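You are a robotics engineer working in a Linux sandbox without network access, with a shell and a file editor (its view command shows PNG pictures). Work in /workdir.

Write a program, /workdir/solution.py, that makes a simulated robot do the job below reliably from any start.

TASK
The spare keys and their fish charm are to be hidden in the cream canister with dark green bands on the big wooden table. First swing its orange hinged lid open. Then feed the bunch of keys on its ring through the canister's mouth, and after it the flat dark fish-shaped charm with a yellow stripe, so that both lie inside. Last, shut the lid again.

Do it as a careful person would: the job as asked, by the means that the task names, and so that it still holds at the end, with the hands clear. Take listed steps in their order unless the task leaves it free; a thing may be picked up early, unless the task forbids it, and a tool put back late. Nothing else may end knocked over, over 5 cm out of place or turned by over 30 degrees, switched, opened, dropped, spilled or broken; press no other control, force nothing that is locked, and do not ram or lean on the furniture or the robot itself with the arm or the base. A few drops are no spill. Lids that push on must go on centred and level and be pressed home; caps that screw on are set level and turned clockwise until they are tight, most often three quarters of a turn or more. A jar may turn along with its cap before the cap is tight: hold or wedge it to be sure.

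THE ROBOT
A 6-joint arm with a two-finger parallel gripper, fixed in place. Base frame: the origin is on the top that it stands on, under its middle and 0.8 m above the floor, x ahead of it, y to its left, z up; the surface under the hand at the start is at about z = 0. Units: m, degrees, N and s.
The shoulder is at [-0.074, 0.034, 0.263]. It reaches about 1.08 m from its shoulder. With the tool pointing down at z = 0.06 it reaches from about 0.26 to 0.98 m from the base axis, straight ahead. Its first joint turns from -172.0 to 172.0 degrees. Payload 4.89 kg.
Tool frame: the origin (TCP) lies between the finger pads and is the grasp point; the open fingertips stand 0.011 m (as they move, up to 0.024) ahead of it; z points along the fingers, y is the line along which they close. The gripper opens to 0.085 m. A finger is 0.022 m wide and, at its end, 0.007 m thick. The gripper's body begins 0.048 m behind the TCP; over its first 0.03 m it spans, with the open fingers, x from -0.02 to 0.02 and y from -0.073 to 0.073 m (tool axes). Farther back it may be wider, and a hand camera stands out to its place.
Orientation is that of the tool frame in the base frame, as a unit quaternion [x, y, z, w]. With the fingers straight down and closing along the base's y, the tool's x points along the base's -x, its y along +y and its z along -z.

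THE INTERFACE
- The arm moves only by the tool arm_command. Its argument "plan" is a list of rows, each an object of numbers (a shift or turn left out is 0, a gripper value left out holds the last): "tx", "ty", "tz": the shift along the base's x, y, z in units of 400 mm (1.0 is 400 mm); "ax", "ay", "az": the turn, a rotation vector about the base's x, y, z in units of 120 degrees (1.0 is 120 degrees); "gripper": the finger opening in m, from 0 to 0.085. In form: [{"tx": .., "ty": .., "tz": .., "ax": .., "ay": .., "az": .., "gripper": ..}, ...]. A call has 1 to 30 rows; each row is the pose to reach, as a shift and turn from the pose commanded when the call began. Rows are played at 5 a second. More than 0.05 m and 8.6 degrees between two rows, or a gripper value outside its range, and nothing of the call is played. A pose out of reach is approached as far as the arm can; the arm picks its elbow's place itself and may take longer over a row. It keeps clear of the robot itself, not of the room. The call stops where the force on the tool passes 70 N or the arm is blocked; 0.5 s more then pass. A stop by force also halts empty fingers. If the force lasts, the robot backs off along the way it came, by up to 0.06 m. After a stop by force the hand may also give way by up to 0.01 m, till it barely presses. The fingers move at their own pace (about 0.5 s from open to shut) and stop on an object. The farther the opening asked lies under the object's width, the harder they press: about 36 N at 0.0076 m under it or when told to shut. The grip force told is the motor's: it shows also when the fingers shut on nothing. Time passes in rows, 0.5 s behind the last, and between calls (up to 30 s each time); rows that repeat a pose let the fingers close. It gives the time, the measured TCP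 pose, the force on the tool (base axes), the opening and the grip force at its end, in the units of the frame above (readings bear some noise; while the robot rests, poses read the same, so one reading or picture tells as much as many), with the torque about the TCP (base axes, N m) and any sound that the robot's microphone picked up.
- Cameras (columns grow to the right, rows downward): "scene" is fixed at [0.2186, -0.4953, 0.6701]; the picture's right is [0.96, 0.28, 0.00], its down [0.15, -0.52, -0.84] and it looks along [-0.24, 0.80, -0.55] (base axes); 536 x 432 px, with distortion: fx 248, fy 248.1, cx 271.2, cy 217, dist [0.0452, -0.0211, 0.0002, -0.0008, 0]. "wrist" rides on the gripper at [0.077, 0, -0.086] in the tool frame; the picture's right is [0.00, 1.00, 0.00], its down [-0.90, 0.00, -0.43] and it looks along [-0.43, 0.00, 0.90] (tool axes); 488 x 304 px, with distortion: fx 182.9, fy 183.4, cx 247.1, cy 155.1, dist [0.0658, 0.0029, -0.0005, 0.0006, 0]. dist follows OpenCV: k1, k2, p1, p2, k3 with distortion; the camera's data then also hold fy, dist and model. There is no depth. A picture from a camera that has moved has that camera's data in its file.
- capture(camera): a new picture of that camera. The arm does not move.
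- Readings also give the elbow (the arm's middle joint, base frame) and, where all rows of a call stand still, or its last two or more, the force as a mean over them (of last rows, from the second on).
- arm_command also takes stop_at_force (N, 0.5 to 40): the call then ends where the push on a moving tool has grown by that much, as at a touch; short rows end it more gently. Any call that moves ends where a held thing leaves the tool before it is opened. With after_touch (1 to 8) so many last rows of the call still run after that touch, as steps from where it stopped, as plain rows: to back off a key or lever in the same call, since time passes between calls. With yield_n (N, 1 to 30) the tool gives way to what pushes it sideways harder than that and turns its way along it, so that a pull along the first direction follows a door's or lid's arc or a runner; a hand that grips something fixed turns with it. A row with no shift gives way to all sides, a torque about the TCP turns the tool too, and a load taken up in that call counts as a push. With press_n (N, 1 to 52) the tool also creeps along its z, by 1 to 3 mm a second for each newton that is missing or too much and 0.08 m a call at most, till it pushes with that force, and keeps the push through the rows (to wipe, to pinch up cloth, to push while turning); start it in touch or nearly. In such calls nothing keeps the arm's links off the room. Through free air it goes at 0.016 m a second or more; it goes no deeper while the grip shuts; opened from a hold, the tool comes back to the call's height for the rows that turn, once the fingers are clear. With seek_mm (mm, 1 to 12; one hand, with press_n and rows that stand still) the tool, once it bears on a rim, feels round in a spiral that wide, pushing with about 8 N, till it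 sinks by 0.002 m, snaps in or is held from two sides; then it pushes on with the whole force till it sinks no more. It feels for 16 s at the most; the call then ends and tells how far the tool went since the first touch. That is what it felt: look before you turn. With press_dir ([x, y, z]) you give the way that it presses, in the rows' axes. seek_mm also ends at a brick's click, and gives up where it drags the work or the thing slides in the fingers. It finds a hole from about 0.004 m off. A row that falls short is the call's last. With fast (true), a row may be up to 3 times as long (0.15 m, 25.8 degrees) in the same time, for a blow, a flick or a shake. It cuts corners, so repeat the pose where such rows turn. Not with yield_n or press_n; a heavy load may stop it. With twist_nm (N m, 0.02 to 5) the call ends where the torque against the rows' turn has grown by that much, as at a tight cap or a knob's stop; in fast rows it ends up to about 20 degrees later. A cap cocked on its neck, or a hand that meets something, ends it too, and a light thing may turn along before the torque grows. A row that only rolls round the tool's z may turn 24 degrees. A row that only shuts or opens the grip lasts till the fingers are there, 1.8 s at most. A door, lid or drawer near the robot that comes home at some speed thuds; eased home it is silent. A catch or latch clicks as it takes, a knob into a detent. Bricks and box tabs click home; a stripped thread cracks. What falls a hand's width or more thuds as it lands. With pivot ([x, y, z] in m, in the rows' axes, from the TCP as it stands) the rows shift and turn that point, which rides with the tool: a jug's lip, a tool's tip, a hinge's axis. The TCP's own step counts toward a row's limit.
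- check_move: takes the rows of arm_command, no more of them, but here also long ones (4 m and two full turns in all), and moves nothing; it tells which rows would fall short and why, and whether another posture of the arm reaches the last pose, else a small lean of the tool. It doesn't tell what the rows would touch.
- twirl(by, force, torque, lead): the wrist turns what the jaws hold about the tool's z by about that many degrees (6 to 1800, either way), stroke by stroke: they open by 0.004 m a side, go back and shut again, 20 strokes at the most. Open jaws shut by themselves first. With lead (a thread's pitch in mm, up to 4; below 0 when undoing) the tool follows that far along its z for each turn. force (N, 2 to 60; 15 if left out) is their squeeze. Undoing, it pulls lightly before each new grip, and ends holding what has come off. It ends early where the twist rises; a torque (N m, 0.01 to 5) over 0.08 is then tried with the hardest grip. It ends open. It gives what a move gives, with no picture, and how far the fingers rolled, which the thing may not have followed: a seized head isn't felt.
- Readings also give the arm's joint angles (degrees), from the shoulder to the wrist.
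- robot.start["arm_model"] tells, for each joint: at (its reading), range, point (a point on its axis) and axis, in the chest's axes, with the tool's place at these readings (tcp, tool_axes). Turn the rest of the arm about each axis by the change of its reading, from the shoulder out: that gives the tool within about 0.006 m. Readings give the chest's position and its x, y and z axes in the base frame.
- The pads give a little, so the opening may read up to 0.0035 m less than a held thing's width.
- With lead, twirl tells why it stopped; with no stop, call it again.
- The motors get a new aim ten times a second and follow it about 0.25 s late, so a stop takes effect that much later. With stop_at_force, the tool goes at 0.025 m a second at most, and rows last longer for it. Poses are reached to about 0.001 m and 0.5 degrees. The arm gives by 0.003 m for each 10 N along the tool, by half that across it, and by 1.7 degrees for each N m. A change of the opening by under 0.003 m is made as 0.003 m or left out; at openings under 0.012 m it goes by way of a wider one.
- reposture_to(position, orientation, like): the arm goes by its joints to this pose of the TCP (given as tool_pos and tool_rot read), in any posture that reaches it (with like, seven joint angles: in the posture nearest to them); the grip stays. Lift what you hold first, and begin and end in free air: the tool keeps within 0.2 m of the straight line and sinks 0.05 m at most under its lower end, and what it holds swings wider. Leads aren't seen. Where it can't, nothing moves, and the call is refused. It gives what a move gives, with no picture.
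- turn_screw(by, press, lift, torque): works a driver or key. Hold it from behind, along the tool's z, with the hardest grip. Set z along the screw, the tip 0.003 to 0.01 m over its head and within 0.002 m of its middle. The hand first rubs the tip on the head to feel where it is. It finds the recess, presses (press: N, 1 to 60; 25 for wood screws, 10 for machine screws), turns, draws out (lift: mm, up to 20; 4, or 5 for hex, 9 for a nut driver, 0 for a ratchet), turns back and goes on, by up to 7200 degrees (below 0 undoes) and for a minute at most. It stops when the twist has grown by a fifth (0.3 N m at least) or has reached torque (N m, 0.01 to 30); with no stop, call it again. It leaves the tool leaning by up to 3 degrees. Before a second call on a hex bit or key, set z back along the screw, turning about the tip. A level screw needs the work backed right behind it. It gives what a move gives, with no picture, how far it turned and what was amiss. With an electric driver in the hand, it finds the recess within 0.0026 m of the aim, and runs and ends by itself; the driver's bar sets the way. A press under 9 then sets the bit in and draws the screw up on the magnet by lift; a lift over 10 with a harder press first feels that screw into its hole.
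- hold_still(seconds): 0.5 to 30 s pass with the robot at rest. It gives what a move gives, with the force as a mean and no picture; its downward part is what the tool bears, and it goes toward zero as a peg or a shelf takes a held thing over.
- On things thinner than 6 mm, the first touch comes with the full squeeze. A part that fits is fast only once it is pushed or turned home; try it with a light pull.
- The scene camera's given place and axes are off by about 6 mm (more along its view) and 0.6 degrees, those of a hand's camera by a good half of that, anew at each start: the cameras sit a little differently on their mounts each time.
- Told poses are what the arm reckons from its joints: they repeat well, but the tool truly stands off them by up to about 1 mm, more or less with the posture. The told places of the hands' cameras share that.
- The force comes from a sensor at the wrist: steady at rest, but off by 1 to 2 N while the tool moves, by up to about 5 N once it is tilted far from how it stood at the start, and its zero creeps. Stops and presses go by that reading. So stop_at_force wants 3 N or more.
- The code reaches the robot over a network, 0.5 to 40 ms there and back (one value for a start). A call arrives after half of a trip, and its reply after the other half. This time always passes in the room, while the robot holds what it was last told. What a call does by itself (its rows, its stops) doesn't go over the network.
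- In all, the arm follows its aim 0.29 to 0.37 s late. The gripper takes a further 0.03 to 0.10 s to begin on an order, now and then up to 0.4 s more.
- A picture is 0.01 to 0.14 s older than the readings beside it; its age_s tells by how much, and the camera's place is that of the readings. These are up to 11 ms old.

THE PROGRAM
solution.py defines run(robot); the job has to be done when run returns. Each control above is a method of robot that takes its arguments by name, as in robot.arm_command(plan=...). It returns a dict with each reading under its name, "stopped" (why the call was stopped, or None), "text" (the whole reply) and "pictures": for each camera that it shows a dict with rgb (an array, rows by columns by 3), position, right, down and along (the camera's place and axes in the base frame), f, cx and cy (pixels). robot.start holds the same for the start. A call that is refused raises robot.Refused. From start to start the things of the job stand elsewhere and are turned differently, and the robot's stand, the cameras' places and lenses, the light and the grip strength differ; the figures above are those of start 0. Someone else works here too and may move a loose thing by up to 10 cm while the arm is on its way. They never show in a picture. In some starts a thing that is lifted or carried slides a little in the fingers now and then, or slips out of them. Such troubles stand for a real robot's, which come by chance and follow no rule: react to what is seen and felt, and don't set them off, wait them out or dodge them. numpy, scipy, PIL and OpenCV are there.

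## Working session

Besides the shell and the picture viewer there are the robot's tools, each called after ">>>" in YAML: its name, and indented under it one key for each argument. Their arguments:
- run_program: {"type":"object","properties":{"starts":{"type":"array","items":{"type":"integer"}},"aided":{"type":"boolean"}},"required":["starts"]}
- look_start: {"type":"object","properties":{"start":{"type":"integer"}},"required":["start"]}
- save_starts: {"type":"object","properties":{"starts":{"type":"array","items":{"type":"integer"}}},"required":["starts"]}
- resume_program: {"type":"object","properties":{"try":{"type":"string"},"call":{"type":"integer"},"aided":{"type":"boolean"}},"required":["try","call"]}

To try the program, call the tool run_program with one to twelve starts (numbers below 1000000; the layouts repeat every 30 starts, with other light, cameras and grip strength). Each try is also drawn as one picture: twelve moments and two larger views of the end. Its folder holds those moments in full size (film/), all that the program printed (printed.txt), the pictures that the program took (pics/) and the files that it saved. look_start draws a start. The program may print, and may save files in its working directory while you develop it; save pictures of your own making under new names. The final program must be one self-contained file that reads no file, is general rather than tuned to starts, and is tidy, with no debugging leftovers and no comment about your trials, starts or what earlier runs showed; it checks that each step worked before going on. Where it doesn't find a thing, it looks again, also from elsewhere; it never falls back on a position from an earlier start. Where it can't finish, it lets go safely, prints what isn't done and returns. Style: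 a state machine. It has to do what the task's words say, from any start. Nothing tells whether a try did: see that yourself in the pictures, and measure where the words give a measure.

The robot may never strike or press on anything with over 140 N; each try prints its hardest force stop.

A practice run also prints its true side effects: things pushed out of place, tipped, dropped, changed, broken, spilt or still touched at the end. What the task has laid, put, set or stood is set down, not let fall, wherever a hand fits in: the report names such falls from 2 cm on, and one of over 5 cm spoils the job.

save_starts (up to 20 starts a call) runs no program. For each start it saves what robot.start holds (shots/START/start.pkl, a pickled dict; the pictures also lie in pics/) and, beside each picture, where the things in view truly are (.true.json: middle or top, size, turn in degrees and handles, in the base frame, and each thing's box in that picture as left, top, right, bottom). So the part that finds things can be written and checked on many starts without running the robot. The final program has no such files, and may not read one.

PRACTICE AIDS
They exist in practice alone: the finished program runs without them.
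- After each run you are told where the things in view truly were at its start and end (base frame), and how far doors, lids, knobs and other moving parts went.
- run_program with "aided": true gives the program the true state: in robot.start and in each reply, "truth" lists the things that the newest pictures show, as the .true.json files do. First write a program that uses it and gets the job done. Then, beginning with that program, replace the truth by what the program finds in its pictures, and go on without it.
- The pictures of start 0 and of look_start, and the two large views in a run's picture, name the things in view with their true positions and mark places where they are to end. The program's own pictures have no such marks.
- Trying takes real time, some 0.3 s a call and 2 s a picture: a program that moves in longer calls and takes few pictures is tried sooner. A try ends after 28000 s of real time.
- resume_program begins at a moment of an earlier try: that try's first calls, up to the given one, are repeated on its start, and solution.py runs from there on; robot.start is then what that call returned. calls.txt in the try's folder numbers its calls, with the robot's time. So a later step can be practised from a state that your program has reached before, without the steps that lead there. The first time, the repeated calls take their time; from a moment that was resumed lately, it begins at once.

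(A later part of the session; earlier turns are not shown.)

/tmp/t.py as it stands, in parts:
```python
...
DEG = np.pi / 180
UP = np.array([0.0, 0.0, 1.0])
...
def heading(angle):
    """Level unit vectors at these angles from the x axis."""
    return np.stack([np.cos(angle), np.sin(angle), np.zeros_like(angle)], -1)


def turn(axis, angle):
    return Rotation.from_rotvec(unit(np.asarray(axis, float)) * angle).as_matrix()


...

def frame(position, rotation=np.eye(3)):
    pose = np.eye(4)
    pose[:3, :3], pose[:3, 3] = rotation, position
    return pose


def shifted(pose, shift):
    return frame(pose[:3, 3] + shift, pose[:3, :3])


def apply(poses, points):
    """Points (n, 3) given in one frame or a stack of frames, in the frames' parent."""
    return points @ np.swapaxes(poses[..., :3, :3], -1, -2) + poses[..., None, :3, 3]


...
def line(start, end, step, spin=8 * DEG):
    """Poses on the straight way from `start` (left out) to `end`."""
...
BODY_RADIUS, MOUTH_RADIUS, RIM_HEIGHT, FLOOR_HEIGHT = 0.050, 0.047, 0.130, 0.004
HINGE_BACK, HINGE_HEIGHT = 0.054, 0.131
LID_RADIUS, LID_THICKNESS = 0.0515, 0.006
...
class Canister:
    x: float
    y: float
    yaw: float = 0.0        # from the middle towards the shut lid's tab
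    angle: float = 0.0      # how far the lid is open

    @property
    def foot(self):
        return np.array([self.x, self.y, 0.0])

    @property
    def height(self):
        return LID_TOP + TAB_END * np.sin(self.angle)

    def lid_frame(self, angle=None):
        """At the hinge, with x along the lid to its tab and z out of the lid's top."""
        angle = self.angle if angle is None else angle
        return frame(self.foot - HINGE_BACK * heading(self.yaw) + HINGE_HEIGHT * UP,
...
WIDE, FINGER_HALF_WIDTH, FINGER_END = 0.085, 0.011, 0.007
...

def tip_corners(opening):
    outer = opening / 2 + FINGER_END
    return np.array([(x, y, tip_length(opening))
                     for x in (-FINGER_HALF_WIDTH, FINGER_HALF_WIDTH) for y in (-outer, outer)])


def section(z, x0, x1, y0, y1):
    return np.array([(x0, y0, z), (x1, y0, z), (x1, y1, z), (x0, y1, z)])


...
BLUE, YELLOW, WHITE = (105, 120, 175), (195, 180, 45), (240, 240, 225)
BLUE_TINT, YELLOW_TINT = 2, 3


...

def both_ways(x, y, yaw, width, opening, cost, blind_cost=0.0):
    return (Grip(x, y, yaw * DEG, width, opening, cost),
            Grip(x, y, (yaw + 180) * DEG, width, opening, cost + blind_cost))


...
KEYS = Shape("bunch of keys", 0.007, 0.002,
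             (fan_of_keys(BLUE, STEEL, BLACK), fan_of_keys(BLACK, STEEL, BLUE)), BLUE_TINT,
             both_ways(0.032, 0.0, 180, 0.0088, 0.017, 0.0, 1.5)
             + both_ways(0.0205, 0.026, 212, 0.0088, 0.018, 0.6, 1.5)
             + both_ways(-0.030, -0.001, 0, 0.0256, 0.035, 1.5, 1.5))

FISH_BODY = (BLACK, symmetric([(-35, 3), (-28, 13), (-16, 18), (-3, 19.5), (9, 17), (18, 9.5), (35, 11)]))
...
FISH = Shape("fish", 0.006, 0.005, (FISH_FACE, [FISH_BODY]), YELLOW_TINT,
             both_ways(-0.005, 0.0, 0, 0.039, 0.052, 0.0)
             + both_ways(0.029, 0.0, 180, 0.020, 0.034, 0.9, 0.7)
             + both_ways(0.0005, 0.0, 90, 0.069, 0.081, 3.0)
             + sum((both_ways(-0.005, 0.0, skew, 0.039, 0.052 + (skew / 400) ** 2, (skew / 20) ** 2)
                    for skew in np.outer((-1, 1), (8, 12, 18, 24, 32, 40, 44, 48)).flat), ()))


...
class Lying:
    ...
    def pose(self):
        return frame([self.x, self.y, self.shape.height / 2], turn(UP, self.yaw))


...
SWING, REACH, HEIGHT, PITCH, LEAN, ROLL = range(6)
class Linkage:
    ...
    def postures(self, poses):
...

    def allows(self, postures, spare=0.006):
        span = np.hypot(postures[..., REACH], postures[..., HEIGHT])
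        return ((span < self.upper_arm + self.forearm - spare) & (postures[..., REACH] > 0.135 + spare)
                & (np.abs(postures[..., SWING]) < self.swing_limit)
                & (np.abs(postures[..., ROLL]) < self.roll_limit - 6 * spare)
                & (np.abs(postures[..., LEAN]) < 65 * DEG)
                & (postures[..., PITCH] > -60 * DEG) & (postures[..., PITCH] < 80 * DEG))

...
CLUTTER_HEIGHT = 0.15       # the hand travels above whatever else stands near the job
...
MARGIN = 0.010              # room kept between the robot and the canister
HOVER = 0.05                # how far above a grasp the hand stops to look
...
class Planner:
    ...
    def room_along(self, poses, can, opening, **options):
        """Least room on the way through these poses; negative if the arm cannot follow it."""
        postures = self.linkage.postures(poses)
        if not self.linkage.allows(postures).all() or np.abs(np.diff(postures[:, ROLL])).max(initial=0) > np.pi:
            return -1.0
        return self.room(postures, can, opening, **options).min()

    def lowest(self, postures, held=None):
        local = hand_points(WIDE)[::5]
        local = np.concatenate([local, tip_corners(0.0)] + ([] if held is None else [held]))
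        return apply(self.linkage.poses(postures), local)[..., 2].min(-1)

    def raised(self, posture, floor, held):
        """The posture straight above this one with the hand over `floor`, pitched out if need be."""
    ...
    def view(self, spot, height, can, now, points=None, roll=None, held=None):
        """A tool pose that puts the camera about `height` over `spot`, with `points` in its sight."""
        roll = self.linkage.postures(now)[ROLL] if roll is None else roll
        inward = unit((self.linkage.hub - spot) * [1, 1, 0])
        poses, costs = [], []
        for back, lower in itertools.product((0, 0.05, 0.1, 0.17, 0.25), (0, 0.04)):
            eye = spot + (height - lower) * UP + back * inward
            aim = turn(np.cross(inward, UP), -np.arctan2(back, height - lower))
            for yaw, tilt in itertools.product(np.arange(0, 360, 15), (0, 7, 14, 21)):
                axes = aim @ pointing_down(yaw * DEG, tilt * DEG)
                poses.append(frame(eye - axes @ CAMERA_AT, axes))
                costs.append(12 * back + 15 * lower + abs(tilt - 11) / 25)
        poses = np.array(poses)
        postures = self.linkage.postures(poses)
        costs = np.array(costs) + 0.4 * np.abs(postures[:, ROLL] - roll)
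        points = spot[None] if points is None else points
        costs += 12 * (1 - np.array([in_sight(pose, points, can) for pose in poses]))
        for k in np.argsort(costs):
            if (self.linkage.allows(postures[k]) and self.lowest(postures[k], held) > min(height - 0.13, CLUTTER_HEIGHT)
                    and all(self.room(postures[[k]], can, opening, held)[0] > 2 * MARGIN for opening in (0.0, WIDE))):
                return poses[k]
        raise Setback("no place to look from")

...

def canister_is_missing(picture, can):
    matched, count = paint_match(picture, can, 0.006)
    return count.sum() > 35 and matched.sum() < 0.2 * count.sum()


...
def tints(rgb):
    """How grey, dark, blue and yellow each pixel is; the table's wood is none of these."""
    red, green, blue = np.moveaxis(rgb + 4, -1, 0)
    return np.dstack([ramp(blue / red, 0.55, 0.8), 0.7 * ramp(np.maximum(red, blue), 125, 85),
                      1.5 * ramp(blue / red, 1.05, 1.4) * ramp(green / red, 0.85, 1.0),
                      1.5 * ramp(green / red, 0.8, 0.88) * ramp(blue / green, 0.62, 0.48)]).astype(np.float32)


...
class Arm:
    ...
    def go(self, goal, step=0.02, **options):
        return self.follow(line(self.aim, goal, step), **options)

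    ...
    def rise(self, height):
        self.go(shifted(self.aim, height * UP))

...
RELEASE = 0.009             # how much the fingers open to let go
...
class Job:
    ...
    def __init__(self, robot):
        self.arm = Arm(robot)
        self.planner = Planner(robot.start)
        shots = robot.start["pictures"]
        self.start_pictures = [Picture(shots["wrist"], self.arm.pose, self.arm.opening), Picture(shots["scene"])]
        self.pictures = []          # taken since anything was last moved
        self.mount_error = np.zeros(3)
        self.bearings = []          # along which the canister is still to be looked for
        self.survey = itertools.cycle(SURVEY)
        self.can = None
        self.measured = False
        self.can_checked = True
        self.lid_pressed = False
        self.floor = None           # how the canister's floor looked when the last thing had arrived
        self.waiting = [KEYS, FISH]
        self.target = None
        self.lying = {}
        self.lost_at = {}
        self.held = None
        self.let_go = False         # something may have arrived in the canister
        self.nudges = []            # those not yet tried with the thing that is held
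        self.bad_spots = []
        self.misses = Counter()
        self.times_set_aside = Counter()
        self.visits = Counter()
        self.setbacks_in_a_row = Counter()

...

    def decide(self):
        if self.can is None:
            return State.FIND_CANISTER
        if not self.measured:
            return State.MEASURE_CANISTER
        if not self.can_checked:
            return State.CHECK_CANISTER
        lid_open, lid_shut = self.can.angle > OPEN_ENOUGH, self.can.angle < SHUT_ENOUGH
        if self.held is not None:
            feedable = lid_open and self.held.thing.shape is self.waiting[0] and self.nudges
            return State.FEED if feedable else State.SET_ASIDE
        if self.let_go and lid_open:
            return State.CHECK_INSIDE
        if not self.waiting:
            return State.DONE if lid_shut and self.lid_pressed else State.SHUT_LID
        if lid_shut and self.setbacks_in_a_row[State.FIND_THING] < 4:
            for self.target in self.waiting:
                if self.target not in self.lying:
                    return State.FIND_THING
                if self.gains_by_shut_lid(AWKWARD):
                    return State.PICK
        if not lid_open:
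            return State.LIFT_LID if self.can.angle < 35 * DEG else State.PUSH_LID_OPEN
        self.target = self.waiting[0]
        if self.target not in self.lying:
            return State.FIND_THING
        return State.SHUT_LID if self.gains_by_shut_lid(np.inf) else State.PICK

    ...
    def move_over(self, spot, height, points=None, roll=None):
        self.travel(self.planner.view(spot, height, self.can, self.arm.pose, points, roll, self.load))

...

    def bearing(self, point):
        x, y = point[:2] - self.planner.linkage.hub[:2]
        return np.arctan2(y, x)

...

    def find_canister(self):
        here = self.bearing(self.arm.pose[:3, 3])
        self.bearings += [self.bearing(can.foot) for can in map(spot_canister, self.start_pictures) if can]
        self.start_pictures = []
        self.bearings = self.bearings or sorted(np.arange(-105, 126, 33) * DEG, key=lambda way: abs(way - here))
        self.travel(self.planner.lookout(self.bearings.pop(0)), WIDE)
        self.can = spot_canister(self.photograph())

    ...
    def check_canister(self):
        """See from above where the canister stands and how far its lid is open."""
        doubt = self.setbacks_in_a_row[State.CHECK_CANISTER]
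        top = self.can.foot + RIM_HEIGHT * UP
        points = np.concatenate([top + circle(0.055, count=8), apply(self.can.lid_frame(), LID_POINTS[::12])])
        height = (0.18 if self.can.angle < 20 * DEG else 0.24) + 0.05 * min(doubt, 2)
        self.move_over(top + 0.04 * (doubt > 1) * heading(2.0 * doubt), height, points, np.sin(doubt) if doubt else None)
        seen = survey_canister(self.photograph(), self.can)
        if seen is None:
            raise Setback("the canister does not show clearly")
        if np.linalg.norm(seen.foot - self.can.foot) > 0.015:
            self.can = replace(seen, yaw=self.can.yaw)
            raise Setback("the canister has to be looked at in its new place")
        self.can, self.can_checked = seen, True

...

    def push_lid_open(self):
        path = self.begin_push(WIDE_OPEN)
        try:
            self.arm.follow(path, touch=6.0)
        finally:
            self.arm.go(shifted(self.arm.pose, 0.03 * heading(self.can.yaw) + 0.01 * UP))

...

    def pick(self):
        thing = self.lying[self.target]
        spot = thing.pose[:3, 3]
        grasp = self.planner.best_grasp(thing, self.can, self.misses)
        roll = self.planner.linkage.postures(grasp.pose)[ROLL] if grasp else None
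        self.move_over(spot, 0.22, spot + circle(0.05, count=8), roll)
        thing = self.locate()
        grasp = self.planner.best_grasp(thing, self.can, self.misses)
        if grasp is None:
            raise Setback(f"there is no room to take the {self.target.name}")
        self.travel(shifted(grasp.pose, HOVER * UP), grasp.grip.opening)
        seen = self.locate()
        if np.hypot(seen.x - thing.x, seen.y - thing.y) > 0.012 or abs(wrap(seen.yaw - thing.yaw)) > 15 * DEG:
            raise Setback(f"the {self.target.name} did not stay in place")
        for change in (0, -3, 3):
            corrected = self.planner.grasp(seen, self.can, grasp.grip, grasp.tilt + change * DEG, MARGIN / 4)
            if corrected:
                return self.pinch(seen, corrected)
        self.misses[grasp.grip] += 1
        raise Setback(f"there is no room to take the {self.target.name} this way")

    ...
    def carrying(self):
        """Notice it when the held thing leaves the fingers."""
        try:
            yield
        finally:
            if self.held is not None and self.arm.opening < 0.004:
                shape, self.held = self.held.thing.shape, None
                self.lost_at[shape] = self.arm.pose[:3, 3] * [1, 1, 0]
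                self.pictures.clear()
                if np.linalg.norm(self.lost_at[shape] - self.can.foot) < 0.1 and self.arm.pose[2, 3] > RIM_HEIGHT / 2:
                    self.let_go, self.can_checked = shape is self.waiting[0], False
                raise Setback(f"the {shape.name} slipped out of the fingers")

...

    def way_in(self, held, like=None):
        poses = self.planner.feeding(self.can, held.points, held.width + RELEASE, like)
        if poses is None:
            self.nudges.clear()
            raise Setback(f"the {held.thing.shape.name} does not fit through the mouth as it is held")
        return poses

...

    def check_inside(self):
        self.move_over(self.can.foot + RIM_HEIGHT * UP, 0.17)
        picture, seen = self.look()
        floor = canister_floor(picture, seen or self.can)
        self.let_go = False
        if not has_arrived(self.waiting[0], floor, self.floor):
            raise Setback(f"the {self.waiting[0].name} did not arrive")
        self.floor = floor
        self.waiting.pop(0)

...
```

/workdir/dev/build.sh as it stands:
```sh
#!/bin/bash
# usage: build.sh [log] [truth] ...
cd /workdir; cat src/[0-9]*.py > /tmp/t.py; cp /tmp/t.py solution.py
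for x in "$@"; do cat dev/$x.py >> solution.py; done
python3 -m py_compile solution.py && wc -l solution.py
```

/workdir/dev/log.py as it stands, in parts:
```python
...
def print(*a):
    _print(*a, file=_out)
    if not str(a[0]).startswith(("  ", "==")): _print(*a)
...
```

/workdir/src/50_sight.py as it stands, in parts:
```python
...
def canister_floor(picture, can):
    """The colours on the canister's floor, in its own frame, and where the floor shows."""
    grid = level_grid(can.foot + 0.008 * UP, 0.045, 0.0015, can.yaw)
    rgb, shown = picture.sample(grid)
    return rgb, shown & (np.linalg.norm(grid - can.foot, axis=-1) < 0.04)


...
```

```bash
cd /workdir; awk 'length>116 {print FILENAME":"FNR": "length": "$0}' src/*.py; python3 -m pyflakes /tmp/t.py 2>&1 | head; python3 -m pycodestyle --max-line-length=120 /tmp/t.py 2>&1 | head
```

```text
src/20_kin.py:74: 117:         rise = (np.arctan2(postures[..., HEIGHT], postures[..., REACH]) + np.arccos(np.clip(bend, -1, 1)))[..., None]
src/30_plan.py:9: 119: PAD_END = np.array(list(itertools.product(np.linspace(-1, 1, 12) * FINGER_HALF_WIDTH, [0], np.linspace(-0.012, 0, 7))))
src/30_plan.py:93: 119:             yield [first, leave, self.raised(leave, floor, held), self.raised(arrive, floor, held), arrive, last], need
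src/30_plan.py:126: 120:         tcp = apply(thing.pose, np.array([[grip.x, grip.y, 0]]))[0] - pad[pad[:, 2] < bottom + thing.shape.edge].mean(0)
src/30_plan.py:130: 117:         room = self.room_along(line(shifted(pose, HOVER * UP), shifted(pose, -0.001 * UP), 0.018), can, grip.opening)
src/30_plan.py:171: 120:             if (self.linkage.allows(postures[k]) and self.lowest(postures[k], held) > min(height - 0.13, CLUTTER_HEIGHT)
src/30_plan.py:172: 118:                     and all(self.room(postures[[k]], can, opening, held)[0] > 2 * MARGIN for opening in (0.0, WIDE))):
src/30_plan.py:178: 121:         postures = np.array([[bearing - 11 * DEG, reach, 0.325, 14 * DEG, 0, 0] for reach in np.arange(0.29, 0.5, 0.02)])
src/45_cansight.py:40: 117:     free = (part < -0.02) | (part > 1) | (np.hypot(crossing[:, 0] - HINGE_BACK, crossing[:, 1]) > LID_RADIUS + 0.002)
src/45_cansight.py:99: 123:     strength = np.linalg.norm(rgb[:, 15:-5] - rgb[:, 5:-15], axis=-1) * (0.35 + painted[:, :-20]) * (1.2 - painted[:, 20:])
src/50_sight.py:39: 123:             beyond = picture.eye + (points - picture.eye) * (picture.eye[2] - middle[2]) / (picture.eye[2] - points[:, 2:])
src/50_sight.py:54: 133:         mean, square = [cv2.blur(image, (size, size))[size // 2:-(size // 2), size // 2:-(size // 2)] for image in (seen, seen ** 2)]
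src/70_job.py:212: 121:         self.move_over(top + 0.04 * (doubt > 1) * heading(2.0 * doubt), height, points, np.sin(doubt) if doubt else None)
src/70_job.py:370: 118:                 if np.linalg.norm(self.lost_at[shape] - self.can.foot) < 0.1 and self.arm.pose[2, 3] > RIM_HEIGHT / 2:
src/70_job.py:408: 133:                 if self.planner.room_along(line(shifted(pose, HOVER * UP), pose, 0.02), self.can, held.width + RELEASE) > 2 * MARGIN:
python3.13: No module named pyflakes
python3.13: No module named pycodestyle
```

```bash
cd /workdir; cp -r src /tmp/src_before_tidy; python3 - <<'E'
def sub(p, pairs):
    s=open(p).read()
    for a,b in pairs:
        assert s.count(a)==1,(p,a,s.count(a))
        s=s.replace(a,b)
    open(p,'w').write(s)
sub('src/00_head.py',[
('''def turn(axis, angle):
''','''def turn(axis, angle):
    """The matrix of a rotation."""
'''),
('''def frame(position, rotation=np.eye(3)):
''','''def frame(position, rotation=np.eye(3)):
    """A pose as a 4 x 4 matrix."""
'''),
])
sub('src/10_models.py',[
('''def tip_corners(opening):
''','''def tip_corners(opening):
    """The outer corners of the two fingertips, in the tool frame."""
'''),
('''def section(z, x0, x1, y0, y1):
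''','''def section(z, x0, x1, y0, y1):
    """The corners of a rectangle across the tool's z."""
'''),
])
sub('src/15_things.py',[
('''def both_ways(x, y, yaw, width, opening, cost, blind_cost=0.0):
''','''def both_ways(x, y, yaw, width, opening, cost, blind_cost=0.0):
    """A grip, and the same with the hand turned about, where the camera sees less of the thing."""
'''),
('''BLUE_TINT, YELLOW_TINT = 2, 3
''','''BLUE_TINT, YELLOW_TINT = 2, 3       # layers of tints()
'''),
('''             both_ways(0.032, 0.0, 180, 0.0088, 0.017, 0.0, 1.5)
             + both_ways(0.0205, 0.026, 212, 0.0088, 0.018, 0.6, 1.5)
             + both_ways(-0.030, -0.001, 0, 0.0256, 0.035, 1.5, 1.5))
''','''             both_ways(0.032, 0.0, 180, 0.0088, 0.017, 0.0, 1.5)            # by the middle blade
             + both_ways(0.0205, 0.026, 212, 0.0088, 0.018, 0.6, 1.5)       # by an outer blade
             + both_ways(-0.030, -0.001, 0, 0.0256, 0.035, 1.5, 1.5))       # by the ring
'''),
('''             both_ways(-0.005, 0.0, 0, 0.039, 0.052, 0.0)
             + both_ways(0.029, 0.0, 180, 0.020, 0.034, 0.9, 0.7)
             + both_ways(0.0005, 0.0, 90, 0.069, 0.081, 3.0)
             + sum((both_ways(-0.005, 0.0, skew, 0.039, 0.052 + (skew / 400) ** 2, (skew / 20) ** 2)
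                    for skew in np.outer((-1, 1), (8, 12, 18, 24, 32, 40, 44, 48)).flat), ()))
''','''             both_ways(-0.005, 0.0, 0, 0.039, 0.052, 0.0)                   # across the body
             + both_ways(0.029, 0.0, 180, 0.020, 0.034, 0.9, 0.7)           # by the tail
             + both_ways(0.0005, 0.0, 90, 0.069, 0.081, 3.0)                # from nose to tail
             + sum((both_ways(-0.005, 0.0, skew, 0.039, 0.052 + (skew / 400) ** 2, (skew / 20) ** 2)
                    for skew in np.outer((-1, 1), (8, 12, 18, 24, 32, 40, 44, 48)).flat), ()))      # askew
'''),
])
sub('src/20_kin.py',[
('''        rise = (np.arctan2(postures[..., HEIGHT], postures[..., REACH]) + np.arccos(np.clip(bend, -1, 1)))[..., None]
        elbow = self.hub + self.upper_arm * (out * np.cos(rise) + UP * np.sin(rise))
''','''        rise = np.arctan2(postures[..., HEIGHT], postures[..., REACH]) + np.arccos(np.clip(bend, -1, 1))
        elbow = self.hub + self.upper_arm * (out * np.cos(rise[..., None]) + UP * np.sin(rise[..., None]))
'''),
('''    def allows(self, postures, spare=0.006):
''','''    def allows(self, postures, spare=0.006):
        """Which postures lie within the arm's reach and its joints' ranges."""
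'''),
])
sub('src/30_plan.py',[
('''PAD_END = np.array(list(itertools.product(np.linspace(-1, 1, 12) * FINGER_HALF_WIDTH, [0], np.linspace(-0.012, 0, 7))))
''','''PAD_END = np.array([(x * FINGER_HALF_WIDTH, 0, z) for x in np.linspace(-1, 1, 12) for z in np.linspace(-0.012, 0, 7)])
'''),
('''    def lowest(self, postures, held=None):
''','''    def lowest(self, postures, held=None):
        """The height of the lowest point of the hand and of what it holds."""
'''),
('''            yield [first, leave, self.raised(leave, floor, held), self.raised(arrive, floor, held), arrive, last], need
''','''            across = [self.raised(stop, floor, held) for stop in (leave, arrive)]
            yield [first, leave, *across, arrive, last], MARGIN / 2
'''),
('''        tcp = apply(thing.pose, np.array([[grip.x, grip.y, 0]]))[0] - pad[pad[:, 2] < bottom + thing.shape.edge].mean(0)
''','''        contact = pad[pad[:, 2] < bottom + thing.shape.edge].mean(0)
        tcp = apply(thing.pose, np.array([[grip.x, grip.y, 0]]))[0] - contact
'''),
('''        room = self.room_along(line(shifted(pose, HOVER * UP), shifted(pose, -0.001 * UP), 0.018), can, grip.opening)
''','''        way_down = line(shifted(pose, HOVER * UP), shifted(pose, -0.001 * UP), 0.018)
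        room = self.room_along(way_down, can, grip.opening)
'''),
('''        for k in np.argsort(costs):
            if (self.linkage.allows(postures[k]) and self.lowest(postures[k], held) > min(height - 0.13, CLUTTER_HEIGHT)
                    and all(self.room(postures[[k]], can, opening, held)[0] > 2 * MARGIN for opening in (0.0, WIDE))):
''','''        floor = min(height - 0.13, CLUTTER_HEIGHT)
        for k in np.argsort(costs):
            if (self.linkage.allows(postures[k]) and self.lowest(postures[k], held) > floor
                    and all(self.room(postures[[k]], can, width, held)[0] > 2 * MARGIN for width in (0.0, WIDE))):
'''),
('''        postures = np.array([[bearing - 11 * DEG, reach, 0.325, 14 * DEG, 0, 0] for reach in np.arange(0.29, 0.5, 0.02)])
''','''        postures = np.array([[bearing - 11 * DEG, reach, 0.325, 14 * DEG, 0, 0]
                             for reach in np.arange(0.29, 0.5, 0.02)])
'''),
])
sub('src/45_cansight.py',[
('''    free = (part < -0.02) | (part > 1) | (np.hypot(crossing[:, 0] - HINGE_BACK, crossing[:, 1]) > LID_RADIUS + 0.002)
''','''    beside_lid = np.hypot(crossing[:, 0] - HINGE_BACK, crossing[:, 1]) > LID_RADIUS + 0.002
    free = (part < -0.02) | (part > 1) | beside_lid
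'''),
('''    strength = np.linalg.norm(rgb[:, 15:-5] - rgb[:, 5:-15], axis=-1) * (0.35 + painted[:, :-20]) * (1.2 - painted[:, 20:])
''','''    contrast = np.linalg.norm(rgb[:, 15:-5] - rgb[:, 5:-15], axis=-1)
    strength = contrast * (0.35 + painted[:, :-20]) * (1.2 - painted[:, 20:])
'''),
('''def canister_is_missing(picture, can):
''','''def canister_is_missing(picture, can):
    """Whether the picture shows the canister's place without it."""
'''),
])
sub('src/50_sight.py',[
('''            beyond = picture.eye + (points - picture.eye) * (picture.eye[2] - middle[2]) / (picture.eye[2] - points[:, 2:])
''','''            rays = points - picture.eye
            beyond = picture.eye + rays * (middle[2] - picture.eye[2]) / rays[:, 2:]
'''),
('''        mean, square = [cv2.blur(image, (size, size))[size // 2:-(size // 2), size // 2:-(size // 2)] for image in (seen, seen ** 2)]
''','''        inner = slice(size // 2, -(size // 2))
        mean, square = [cv2.blur(image, (size, size))[inner, inner] for image in (seen, seen ** 2)]
'''),
])
sub('src/70_job.py',[
('''        self.move_over(top + 0.04 * (doubt > 1) * heading(2.0 * doubt), height, points, np.sin(doubt) if doubt else None)
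''','''        spot = top + 0.04 * (doubt > 1) * heading(2.0 * doubt)
        self.move_over(spot, height, points, np.sin(doubt) if doubt else None)
'''),
('''        """See from above where the canister stands and how far its lid is open."""
''','''        """See where the canister stands and how far its lid is open; in doubt, from another place each time."""
'''),
('''                self.lost_at[shape] = self.arm.pose[:3, 3] * [1, 1, 0]
                self.pictures.clear()
                if np.linalg.norm(self.lost_at[shape] - self.can.foot) < 0.1 and self.arm.pose[2, 3] > RIM_HEIGHT / 2:
''','''                below = self.lost_at[shape] = self.arm.pose[:3, 3] * [1, 1, 0]
                self.pictures.clear()
                if np.linalg.norm(below - self.can.foot) < 0.1 and self.arm.pose[2, 3] > RIM_HEIGHT / 2:
'''),
('''                if self.planner.room_along(line(shifted(pose, HOVER * UP), pose, 0.02), self.can, held.width + RELEASE) > 2 * MARGIN:
''','''                way_down = line(shifted(pose, HOVER * UP), pose, 0.02)
                if self.planner.room_along(way_down, self.can, held.width + RELEASE) > 2 * MARGIN:
'''),
('''    @property
    def points(self):
        return apply(np.linalg.inv(self.pose)''','''    @property
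    def points(self):
        """The thing's outline in the tool frame."""
        return apply(np.linalg.inv(self.pose)'''),
('''        self.can_checked = True
        self.lid_pressed''','''        self.can_checked = True     # False whenever the canister or its lid may have moved
        self.lid_pressed'''),
('''        self.waiting = [KEYS, FISH]
        self.target = None
        self.lying = {}
        self.lost_at = {}
''','''        self.waiting = [KEYS, FISH]     # not yet seen inside, in their order
        self.target = None          # the thing to be looked for or picked next
        self.lying = {}             # where things have been seen on the table
        self.lost_at = {}           # where things went out of sight
'''),
('''        self.bad_spots = []
        self.misses = Counter()
''','''        self.bad_spots = []         # where the table was not free
        self.misses = Counter()     # of each grip
'''),
('''    def decide(self):
''','''    def decide(self):
        """The next state. A thing that the open lid would shut off is moved out of the way beforehand."""
'''),
('''    def bearing(self, point):
''','''    def bearing(self, point):
        """The direction of a point as seen from the arm's first joint."""
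'''),
('''    def find_canister(self):
''','''    def find_canister(self):
        """Look where the start's pictures hint at the canister, and after that all round."""
'''),
('''    def push_lid_open(self):
''','''    def push_lid_open(self):
        """Push the half-open lid on from below, past upright."""
'''),
('''    def pick(self):
''','''    def pick(self):
        """Look at the target from above and again from just over it, then pinch it."""
'''),
('''    def way_in(self, held, like=None):
''','''    def way_in(self, held, like=None):
        """Tool poses over the mouth and deep in it; a hold that does not fit through is given up."""
'''),
('''    def check_inside(self):
''','''    def check_inside(self):
        """Look through the mouth for the thing that was let go."""
'''),
])
E
dev/build.sh log; awk 'length>120 {print FILENAME":"FNR": "length}' src/*.py; python3 - <<'E'
# crude unused-name check
import ast,re
src=open('/tmp/t.py').read(); tree=ast.parse(src)
names=set()
for n in ast.walk(tree):
    if isinstance(n,(ast.FunctionDef,ast.ClassDef)): names.add(n.name)
    elif isinstance(n,ast.Name) and isinstance(n.ctx,ast.Store): names.add(n.id)
    elif isinstance(n,ast.Attribute) and isinstance(n.ctx,ast.Store): names.add(n.attr)
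    elif isinstance(n,ast.alias): names.add(n.asname or n.name)
    elif isinstance(n,ast.arg): names.add(n.arg)
print([n for n in names if len(re.findall(r'\b'+re.escape(n)+r'\b',src))<2])
E
```

```text
1666 solution.py
['set_aside', 'push_lid_open', 'find_thing', 'shut_lid', 'measure_canister', 'feed', 'pick', 'check_inside', 'FLOOR_HEIGHT', 'lift_lid', 'find_canister', 'check_canister']
```

```bash
cd /workdir; sed -i 's/grid = level_grid(can.foot + 0.008 \* UP, 0.045, 0.0015, can.yaw)/grid = level_grid(can.foot + (FLOOR_HEIGHT + 0.004) * UP, 0.045, 0.0015, can.yaw)/' src/50_sight.py; grep -n FLOOR_HEIGHT src/*; dev/build.sh log
```

```text
src/10_models.py:3:BODY_RADIUS, MOUTH_RADIUS, RIM_HEIGHT, FLOOR_HEIGHT = 0.050, 0.047, 0.130, 0.004
src/50_sight.py:98:    grid = level_grid(can.foot + (FLOOR_HEIGHT + 0.004) * UP, 0.045, 0.0015, can.yaw)
1666 solution.py
```

>>> run_program:
  starts: [60,61,64,65,66,67,68,69,70,71,72,73]
  aided: true

```text
start 60: the program ran to its end; ended at 212 s after 91 calls; force stops 0; side effects: none; picture: runs/026_start60/film.png
truly, at the start (base frame, m): tea canister lid middle [0.426, 0.492, 0.134], turned to -0.0 degrees (shut 0.0, open 110.0); bunch of keys middle [0.409, 0.317, 0.003], turned 67.0 degrees; tea canister middle [0.426, 0.491, 0.065], turned 156.0 degrees; fish magnet middle [0.667, 0.596, 0.003], turned -135.0 degrees
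truly, at the end (base frame, m): tea canister lid middle [0.478, 0.486, 0.134], turned to -0.0 degrees (shut 0.0, open 110.0); tea canister middle [0.478, 0.485, 0.065], turned 150.0 degrees; cork middle [0.353, 0.396, 0.015], turned -135.0 degrees; walnut middle [0.313, 0.526, 0.016], turned 168.0 degrees; walnut middle [0.282, 0.495, 0.016], turned -142.0 degrees; walnut middle [0.282, 0.558, 0.016], turned 35.0 degrees; shelled walnut middle [0.396, 0.636, 0.006], turned -135.0 degrees; walnut middle [0.251, 0.527, 0.015], turned 58.0 degrees; shelled walnut middle [0.421, 0.662, 0.006], turned -135.0 degrees; shelled walnut middle [0.37, 0.662, 0.006], turned -135.0 degrees; shelled walnut middle [0.396, 0.687, 0.006], turned -135.0 degrees; shelled walnut middle [0.345, 0.687, 0.006], turned -135.0 degrees; shelled walnut middle [0.37, 0.713, 0.006], turned -135.0 degrees; pomegranate middle [0.142, 0.395, 0.034], turned -66.0 degrees; brass pestle middle [0.272, 0.739, 0.075], turned -135.0 degrees; pomegranate middle [0.079, 0.459, 0.034], turned 81.0 degrees
truly, parts that move: tea canister lid turns from 0 (shut) to 110 (open) degrees: -0 at the start, -0 to 106.2 on the way, -0 at the end
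MOVED call 31 t 82 pick tea canister [0.427, 0.49] 156.0 -> [0.478, 0.485] 150.0 tool [0.48 0.32 0.18] [0.42 0.35 0.08]
FEED: the canister is not where it was

start 61: the program ran to its end; ended at 204 s after 88 calls; force stops 0; side effects: none; picture: runs/026_start61/film.png
truly, at the start (base frame, m): tea canister lid middle [0.468, -0.526, 0.134], turned to -0.0 degrees (shut 0.0, open 110.0); bunch of keys middle [0.267, -0.448, 0.003], turned -4.0 degrees; tea canister middle [0.469, -0.525, 0.065], turned -57.0 degrees; fish magnet middle [0.596, -0.667, 0.003], turned 135.0 degrees
truly, at the end (base frame, m): tea canister lid middle [0.468, -0.526, 0.134], turned to -0.0 degrees (shut 0.0, open 110.0); tea canister middle [0.469, -0.525, 0.065], turned -56.0 degrees; cork middle [0.396, -0.354, 0.015], turned 135.0 degrees; walnut middle [0.525, -0.313, 0.016], turned 78.0 degrees; walnut middle [0.495, -0.282, 0.016], turned 128.0 degrees; walnut middle [0.557, -0.282, 0.016], turned -55.0 degrees; walnut middle [0.527, -0.251, 0.015], turned -32.0 degrees; steel catch bowl middle [0.799, -0.502, 0.023], turned 59.0 degrees; pomegranate middle [0.395, -0.142, 0.034], turned -156.0 degrees; ripe tomato middle [0.851, -0.639, 0.023], turned 119.0 degrees
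truly, parts that move: tea canister lid turns from 0 (shut) to 110 (open) degrees: -0 at the start, -0 to 105.4 on the way, -0 at the end

start 64: the program ran to its end; ended at 252 s after 107 calls; force stops 0; side effects: none; picture: runs/026_start64/film.png
truly, at the start (base frame, m): tea canister lid middle [0.126, 0.771, 0.134], turned to -0.0 degrees (shut 0.0, open 110.0); bunch of keys middle [0.091, 0.565, 0.003], turned -34.0 degrees; tea canister middle [0.125, 0.772, 0.065], turned 56.0 degrees; fish magnet middle [0.05, 0.893, 0.003], turned -90.0 degrees; cork middle [-0.03, 0.53, 0.015], turned -90.0 degrees; walnut middle [-0.15, 0.55, 0.016], turned -97.0 degrees; walnut middle [-0.15, 0.593, 0.016], turned -147.0 degrees; walnut middle [-0.195, 0.551, 0.015], turned 103.0 degrees
truly, at the end (base frame, m): tea canister lid middle [0.126, 0.773, 0.134], turned to -0.0 degrees (shut 0.0, open 110.0); tea canister middle [0.125, 0.773, 0.065], turned 56.0 degrees; shelled walnut middle [-0.17, 0.73, 0.006], turned -90.0 degrees; cork middle [-0.03, 0.53, 0.015], turned -90.0 degrees; shelled walnut middle [-0.206, 0.766, 0.006], turned -90.0 degrees; shelled walnut middle [-0.206, 0.73, 0.006], turned -90.0 degrees; walnut middle [-0.15, 0.593, 0.016], turned -147.0 degrees; steel catch bowl middle [-0.21, 0.92, 0.023], turned -166.0 degrees; shelled walnut middle [-0.242, 0.766, 0.006], turned -90.0 degrees; shelled walnut middle [-0.242, 0.73, 0.006], turned -90.0 degrees; walnut middle [-0.15, 0.55, 0.016], turned -97.0 degrees; walnut middle [-0.195, 0.594, 0.016], turned 80.0 degrees; walnut middle [-0.195, 0.551, 0.015], turned 103.0 degrees; ripe tomato middle [-0.218, 1.053, 0.024], turned -131.0 degrees; ripe tomato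 middle [-0.15, 1.119, 0.024], turned -80.0 degrees
truly, parts that move: tea canister lid turns from 0 (shut) to 110 (open) degrees: -0 at the start, -0 to 105.1 on the way, -0 at the end

start 65: the program ran to its end; ended at 229 s after 102 calls; force stops 0; side effects: none; picture: runs/026_start65/film.png
truly, at the start (base frame, m): tea canister lid middle [0.025, 0.729, 0.134], turned to -0.0 degrees (shut 0.0, open 110.0); bunch of keys middle [0.087, 0.525, 0.003], turned 169.0 degrees; tea canister middle [0.025, 0.73, 0.065], turned -16.0 degrees; fish magnet middle [0.0, 0.943, 0.003], turned -90.0 degrees
truly, at the end (base frame, m): tea canister lid middle [0.025, 0.73, 0.134], turned to -0.0 degrees (shut 0.0, open 110.0); tea canister middle [0.026, 0.731, 0.065], turned -17.0 degrees; cork middle [-0.08, 0.58, 0.015], turned -90.0 degrees; shelled walnut middle [-0.22, 0.78, 0.006], turned -90.0 degrees; shelled walnut middle [-0.22, 0.816, 0.006], turned -90.0 degrees; walnut middle [-0.2, 0.643, 0.016], turned -147.0 degrees; walnut middle [-0.2, 0.6, 0.016], turned -97.0 degrees; shelled walnut middle [-0.256, 0.78, 0.006], turned -90.0 degrees; shelled walnut middle [-0.256, 0.816, 0.006], turned -90.0 degrees; walnut middle [-0.245, 0.644, 0.016], turned 80.0 degrees; shelled walnut middle [-0.292, 0.78, 0.006], turned -90.0 degrees; walnut middle [-0.245, 0.601, 0.015], turned 103.0 degrees; shelled walnut middle [-0.292, 0.816, 0.006], turned -90.0 degrees; steel catch bowl middle [-0.26, 0.97, 0.023], turned -166.0 degrees
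truly, parts that move: tea canister lid turns from 0 (shut) to 110 (open) degrees: -0 at the start, -0 to 106 on the way, -0 at the end

start 66: the program ran to its end; ended at 208 s after 99 calls; force stops 0; side effects: none; picture: runs/026_start66/film.png
truly, at the start (base frame, m): tea canister lid middle [0.448, 0.479, 0.134], turned to -0.0 degrees (shut 0.0, open 110.0); bunch of keys middle [0.599, 0.384, 0.003], turned -46.0 degrees; tea canister middle [0.447, 0.479, 0.065], turned 40.0 degrees; fish magnet middle [0.632, 0.561, 0.003], turned -135.0 degrees
truly, at the end (base frame, m): tea canister lid middle [0.447, 0.48, 0.134], turned to -0.0 degrees (shut 0.0, open 110.0); shelled walnut middle [0.386, 0.626, 0.006], turned -135.0 degrees; walnut middle [0.277, 0.49, 0.016], turned 168.0 degrees; shelled walnut middle [0.36, 0.652, 0.006], turned -135.0 degrees; walnut middle [0.246, 0.522, 0.016], turned 35.0 degrees; walnut middle [0.247, 0.459, 0.016], turned -142.0 degrees; cork middle [0.318, 0.361, 0.015], turned -135.0 degrees; walnut middle [0.216, 0.492, 0.015], turned 58.0 degrees; brass pestle middle [0.237, 0.704, 0.075], turned -135.0 degrees; steel catch bowl middle [0.467, 0.764, 0.023], turned 149.0 degrees; brass mortar middle [0.12, 0.672, 0.031], turned -135.0 degrees; pomegranate middle [0.107, 0.36, 0.034], turned -66.0 degrees; ripe tomato middle [0.603, 0.816, 0.023], turned -151.0 degrees; pomegranate middle [0.044, 0.424, 0.034], turned 81.0 degrees; ripe tomato middle [0.555, 0.864, 0.024], turned -176.0 degrees
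truly, parts that move: tea canister lid turns from 0 (shut) to 110 (open) degrees: -0 at the start, -0 to 104.6 on the way, -0 at the end
PICK: the bunch of keys slipped out of the fingers

start 67: the program ran to its end; ended at 200 s after 83 calls; force stops 0; side effects: none; picture: runs/026_start67/film.png
truly, at the start (base frame, m): tea canister lid middle [0.06, 0.549, 0.134], turned to -0.0 degrees (shut 0.0, open 110.0); bunch of keys middle [0.097, 0.754, 0.003], turned -107.0 degrees; tea canister middle [0.059, 0.549, 0.065], turned 80.0 degrees; fish magnet middle [0.0, 0.893, 0.003], turned -90.0 degrees; cork middle [-0.08, 0.53, 0.015], turned -90.0 degrees; walnut middle [-0.2, 0.55, 0.016], turned -97.0 degrees; walnut middle [-0.2, 0.593, 0.016], turned -147.0 degrees; pomegranate middle [-0.229, 0.38, 0.034], turned -21.0 degrees; walnut middle [-0.245, 0.551, 0.015], turned 103.0 degrees; walnut middle [-0.245, 0.594, 0.016], turned 80.0 degrees; pomegranate middle [-0.319, 0.381, 0.034], turned 126.0 degrees; pomegranate middle [-0.229, 0.293, 0.035], turned 50.0 degrees; shelled walnut middle [-0.22, 0.73, 0.006], turned -90.0 degrees
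truly, at the end (base frame, m): tea canister lid middle [0.059, 0.547, 0.134], turned to -0.0 degrees (shut 0.0, open 110.0); tea canister middle [0.058, 0.548, 0.065], turned 79.0 degrees; walnut middle [-0.2, 0.55, 0.016], turned -97.0 degrees; walnut middle [-0.2, 0.593, 0.016], turned -147.0 degrees; walnut middle [-0.245, 0.551, 0.015], turned 103.0 degrees; walnut middle [-0.245, 0.594, 0.016], turned 80.0 degrees; pomegranate middle [-0.229, 0.38, 0.034], turned -21.0 degrees; shelled walnut middle [-0.22, 0.73, 0.006], turned -90.0 degrees; shelled walnut middle [-0.22, 0.766, 0.006], turned -90.0 degrees; shelled walnut middle [-0.256, 0.73, 0.006], turned -90.0 degrees; pomegranate middle [-0.229, 0.293, 0.035], turned 50.0 degrees; shelled walnut middle [-0.256, 0.766, 0.006], turned -90.0 degrees; shelled walnut middle [-0.292, 0.73, 0.006], turned -90.0 degrees; shelled walnut middle [-0.292, 0.766, 0.006], turned -90.0 degrees
truly, parts that move: tea canister lid turns from 0 (shut) to 110 (open) degrees: -0 at the start, -0 to 105.8 on the way, -0 at the end

start 68: the program ran to its end; ended at 215 s after 93 calls; force stops 0; side effects: none; picture: runs/026_start68/film.png
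truly, at the start (base frame, m): tea canister lid middle [0.513, 0.59, 0.134], turned to -0.0 degrees (shut 0.0, open 110.0); bunch of keys middle [0.356, 0.357, 0.003], turned -160.0 degrees; tea canister middle [0.513, 0.591, 0.065], turned -39.0 degrees; fish magnet middle [0.738, 0.667, 0.003], turned -135.0 degrees
truly, at the end (base frame, m): tea canister lid middle [0.512, 0.591, 0.134], turned to -0.0 degrees (shut 0.0, open 110.0); tea canister middle [0.513, 0.592, 0.065], turned -39.0 degrees; shelled walnut middle [0.466, 0.707, 0.006], turned -135.0 degrees; shelled walnut middle [0.492, 0.732, 0.006], turned -135.0 degrees; shelled walnut middle [0.441, 0.732, 0.006], turned -135.0 degrees; shelled walnut middle [0.466, 0.758, 0.006], turned -135.0 degrees; walnut middle [0.383, 0.596, 0.016], turned 168.0 degrees; shelled walnut middle [0.416, 0.758, 0.006], turned -135.0 degrees; walnut middle [0.353, 0.628, 0.016], turned 35.0 degrees; shelled walnut middle [0.441, 0.783, 0.006], turned -135.0 degrees; cork middle [0.424, 0.467, 0.015], turned -135.0 degrees; walnut middle [0.353, 0.565, 0.016], turned -142.0 degrees; walnut middle [0.322, 0.598, 0.015], turned 58.0 degrees; brass pestle middle [0.343, 0.81, 0.075], turned -135.0 degrees; steel catch bowl middle [0.573, 0.87, 0.023], turned 149.0 degrees; ripe tomato middle [0.709, 0.922, 0.023], turned -151.0 degrees
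truly, parts that move: tea canister lid turns from 0 (shut) to 110 (open) degrees: -0 at the start, -0 to 105.9 on the way, -0 at the end
MOVED call 30 t 75 pick bunch of keys [0.356, 0.357] -160.0 -> [0.277, 0.351] -169.0 tool [0.3  0.34 0.12] [0.32 0.35 0.07]
PICK: the bunch of keys is not where it was
MOVED call 32 t 78 find_thing bunch of keys [0.277, 0.351] -169.0 -> [0.265, 0.35] -170.0 tool [0.32 0.35 0.07] [0.3  0.36 0.22]

start 69: the program ran to its end; ended at 201 s after 85 calls; force stops 0; side effects: none; picture: runs/026_start69/film.png
truly, at the start (base frame, m): tea canister lid middle [0.512, -0.411, 0.134], turned to -0.0 degrees (shut 0.0, open 110.0); bunch of keys middle [0.316, -0.501, 0.003], turned -125.0 degrees; tea canister middle [0.513, -0.411, 0.065], turned -107.0 degrees; fish magnet middle [0.526, -0.596, 0.003], turned 135.0 degrees; walnut cracker lever middle [0.72, 0.196, 0.213], turned to 98.0 degrees (shut 0.0, open 100.0); brass pestle middle [0.668, -0.202, 0.075], turned 135.0 degrees; brass mortar middle [0.636, -0.085, 0.031], turned 135.0 degrees
truly, at the end (base frame, m): tea canister lid middle [0.511, -0.411, 0.134], turned to -0.0 degrees (shut 0.0, open 110.0); shelled walnut middle [0.591, -0.35, 0.006], turned 135.0 degrees; shelled walnut middle [0.565, -0.325, 0.006], turned 135.0 degrees; shelled walnut middle [0.616, -0.325, 0.006], turned 135.0 degrees; shelled walnut middle [0.591, -0.3, 0.006], turned 135.0 degrees; shelled walnut middle [0.642, -0.3, 0.006], turned 135.0 degrees; steel catch bowl middle [0.728, -0.431, 0.023], turned 59.0 degrees; shelled walnut middle [0.616, -0.274, 0.006], turned 135.0 degrees; brass pestle middle [0.668, -0.202, 0.075], turned 135.0 degrees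; walnut middle [0.455, -0.242, 0.016], turned 78.0 degrees; walnut middle [0.487, -0.211, 0.016], turned -55.0 degrees; walnut middle [0.424, -0.212, 0.016], turned 128.0 degrees; ripe tomato middle [0.78, -0.568, 0.023], turned 119.0 degrees; walnut middle [0.456, -0.181, 0.015], turned -32.0 degrees; cork middle [0.325, -0.283, 0.015], turned 135.0 degrees; ripe tomato middle [0.829, -0.52, 0.024], turned 94.0 degrees
truly, parts that move: tea canister lid turns from 0 (shut) to 110 (open) degrees: -0 at the start, -0 to 106 on the way, -0 at the end; walnut cracker lever turns from 0 (shut) to 100 (open) degrees: 98 at the start, 98 to 98 on the way, 98 at the end

start 70: the program ran to its end; ended at 225 s after 89 calls; force stops 0; side effects: none; picture: runs/026_start70/film.png
truly, at the start (base frame, m): tea canister lid middle [0.547, 0.617, 0.134], turned to -0.0 degrees (shut 0.0, open 110.0); bunch of keys middle [0.515, 0.351, 0.003], turned -174.0 degrees; tea canister middle [0.548, 0.616, 0.065], turned -126.0 degrees; fish magnet middle [0.596, 0.526, 0.003], turned -135.0 degrees; pomegranate middle [0.009, 0.389, 0.034], turned 81.0 degrees; pomegranate middle [0.071, 0.324, 0.034], turned -66.0 degrees; walnut middle [0.181, 0.456, 0.015], turned 58.0 degrees
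truly, at the end (base frame, m): tea canister lid middle [0.547, 0.616, 0.134], turned to -0.0 degrees (shut 0.0, open 110.0); tea canister middle [0.548, 0.616, 0.065], turned -126.0 degrees; ripe tomato middle [0.568, 0.78, 0.023], turned -151.0 degrees; steel catch bowl middle [0.431, 0.728, 0.023], turned 149.0 degrees; shelled walnut middle [0.35, 0.591, 0.006], turned -135.0 degrees; ripe tomato middle [0.615, 0.827, 0.024], turned -125.0 degrees; ripe tomato middle [0.52, 0.829, 0.024], turned -176.0 degrees; shelled walnut middle [0.325, 0.565, 0.006], turned -135.0 degrees; shelled walnut middle [0.325, 0.616, 0.006], turned -135.0 degrees; ripe tomato middle [0.568, 0.875, 0.024], turned -51.0 degrees; shelled walnut middle [0.3, 0.591, 0.006], turned -135.0 degrees; plum middle [0.722, 0.906, 0.018], turned 56.0 degrees; walnut middle [0.242, 0.455, 0.016], turned 168.0 degrees; brass pestle middle [0.202, 0.668, 0.075], turned -135.0 degrees; plum middle [0.687, 0.939, 0.018], turned -133.0 degrees; walnut middle [0.211, 0.487, 0.016], turned 35.0 degrees
truly, parts that move: tea canister lid turns from 0 (shut) to 110 (open) degrees: -0 at the start, -0 to 105.1 on the way, -0 at the end

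start 71: the program ran to its end; ended at 187 s after 84 calls; force stops 0; side effects: none; picture: runs/026_start71/film.png
truly, at the start (base frame, m): tea canister lid middle [0.423, 0.529, 0.134], turned to -0.0 degrees (shut 0.0, open 110.0); bunch of keys middle [0.568, 0.499, 0.003], turned -141.0 degrees; tea canister middle [0.423, 0.53, 0.065], turned 22.0 degrees; fish magnet middle [0.632, 0.561, 0.003], turned -135.0 degrees
truly, at the end (base frame, m): tea canister lid middle [0.423, 0.529, 0.134], turned to -0.0 degrees (shut 0.0, open 110.0); tea canister middle [0.422, 0.53, 0.065], turned 22.0 degrees; shelled walnut middle [0.36, 0.601, 0.006], turned -135.0 degrees; shelled walnut middle [0.386, 0.626, 0.006], turned -135.0 degrees; shelled walnut middle [0.335, 0.626, 0.006], turned -135.0 degrees; walnut middle [0.277, 0.49, 0.016], turned 168.0 degrees; brass pestle middle [0.237, 0.704, 0.075], turned -135.0 degrees; walnut middle [0.246, 0.522, 0.016], turned 35.0 degrees; walnut middle [0.247, 0.459, 0.016], turned -142.0 degrees; walnut middle [0.216, 0.492, 0.015], turned 58.0 degrees; steel catch bowl middle [0.467, 0.764, 0.023], turned 149.0 degrees; cork middle [0.318, 0.361, 0.015], turned -135.0 degrees; brass mortar middle [0.12, 0.672, 0.031], turned -135.0 degrees; ripe tomato middle [0.603, 0.816, 0.023], turned -151.0 degrees; ripe tomato middle [0.555, 0.864, 0.024], turned -176.0 degrees; pomegranate middle [0.107, 0.36, 0.034], turned -66.0 degrees
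truly, parts that move: tea canister lid turns from 0 (shut) to 110 (open) degrees: -0 at the start, -0 to 106.2 on the way, -0 at the end

start 72: the program ran to its end; ended at 429 s after 162 calls; force stops 0; side effects: none; picture: runs/026_start72/film.png
truly, at the start (base frame, m): tea canister lid middle [0.46, 0.49, 0.134], turned to -0.0 degrees (shut 0.0, open 110.0); bunch of keys middle [0.602, 0.432, 0.003], turned 120.0 degrees; tea canister middle [0.461, 0.489, 0.065], turned -122.0 degrees; fish magnet middle [0.632, 0.561, 0.003], turned -135.0 degrees
truly, at the end (base frame, m): tea canister lid middle [0.509, 0.469, 0.134], turned to -0.0 degrees (shut 0.0, open 110.0); tea canister middle [0.51, 0.468, 0.065], turned -122.0 degrees; cork middle [0.318, 0.361, 0.015], turned -135.0 degrees; walnut middle [0.277, 0.49, 0.016], turned 168.0 degrees; walnut middle [0.247, 0.459, 0.016], turned -142.0 degrees; walnut middle [0.246, 0.522, 0.016], turned 35.0 degrees; walnut middle [0.216, 0.492, 0.015], turned 58.0 degrees; steel catch bowl middle [0.467, 0.764, 0.023], turned 149.0 degrees; ripe tomato middle [0.603, 0.816, 0.023], turned -151.0 degrees
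truly, parts that move: tea canister lid turns from 0 (shut) to 110 (open) degrees: -0 at the start, -0 to 106.9 on the way, -0 at the end
MOVED call 8 t 22 lift_lid tea canister [0.461, 0.489] -122.0 -> [0.512, 0.467] -122.0 tool [0.49 0.41 0.22] [0.44 0.47 0.19]
LIFT_LID: the canister is not where it was
MOVED call 45 t 116 pick bunch of keys [0.602, 0.432] 120.0 -> [0.596, 0.44] 126.0 tool [0.62 0.41 0.03] [0.62 0.41 0.03]
PICK: the fingers missed the bunch of keys
MOVED call 60 t 158 pick bunch of keys [0.596, 0.44] 125.0 -> [0.595, 0.447] 120.0 tool [0.61 0.41 0.03] [0.62 0.41 0.03]
PICK: the fingers missed the bunch of keys
MOVED call 76 t 198 pick bunch of keys [0.596, 0.449] 127.0 -> [0.597, 0.469] 106.0 tool [0.62 0.42 0.03] [0.62 0.42 0.02]
PICK: the fingers missed the bunch of keys
MOVED call 93 t 249 pick bunch of keys [0.597, 0.469] 106.0 -> [0.587, 0.504] 119.0 tool [0.61 0.43 0.03] [0.61 0.43 0.03]
PICK: the fingers missed the bunch of keys
PICK: the bunch of keys is not where it was

start 73: the program ran to its end; ended at 190 s after 83 calls; force stops 0; side effects: none; picture: runs/026_start73/film.png
truly, at the start (base frame, m): tea canister lid middle [0.436, 0.432, 0.134], turned to -0.0 degrees (shut 0.0, open 110.0); bunch of keys middle [0.39, 0.32, 0.003], turned 148.0 degrees; tea canister middle [0.436, 0.433, 0.065], turned 34.0 degrees; fish magnet middle [0.561, 0.561, 0.003], turned -135.0 degrees; cork middle [0.247, 0.361, 0.015], turned -135.0 degrees; walnut middle [0.176, 0.459, 0.016], turned -142.0 degrees; walnut middle [0.207, 0.49, 0.016], turned 168.0 degrees; walnut middle [0.145, 0.492, 0.015], turned 58.0 degrees; walnut middle [0.176, 0.522, 0.016], turned 35.0 degrees; pomegranate middle [0.036, 0.36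, 0.034], turned -66.0 degrees
truly, at the end (base frame, m): tea canister lid middle [0.437, 0.433, 0.134], turned to -0.0 degrees (shut 0.0, open 110.0); tea canister middle [0.436, 0.434, 0.065], turned 34.0 degrees; shelled walnut middle [0.29, 0.601, 0.006], turned -135.0 degrees; cork middle [0.247, 0.361, 0.015], turned -135.0 degrees; shelled walnut middle [0.315, 0.626, 0.006], turned -135.0 degrees; walnut middle [0.207, 0.49, 0.016], turned 168.0 degrees; shelled walnut middle [0.264, 0.626, 0.006], turned -135.0 degrees; shelled walnut middle [0.29, 0.652, 0.006], turned -135.0 degrees; walnut middle [0.176, 0.459, 0.016], turned -142.0 degrees; walnut middle [0.176, 0.522, 0.016], turned 35.0 degrees; shelled walnut middle [0.239, 0.652, 0.006], turned -135.0 degrees; shelled walnut middle [0.264, 0.677, 0.006], turned -135.0 degrees; walnut middle [0.145, 0.492, 0.015], turned 58.0 degrees; steel catch bowl middle [0.396, 0.764, 0.023], turned 149.0 degrees; ripe tomato middle [0.532, 0.816, 0.023], turned -151.0 degrees; pomegranate middle [0.036, 0.36, 0.034], turned -66.0 degrees
truly, parts that move: tea canister lid turns from 0 (shut) to 110 (open) degrees: -0 at the start, -0 to 104.9 on the way, -0 at the end
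```

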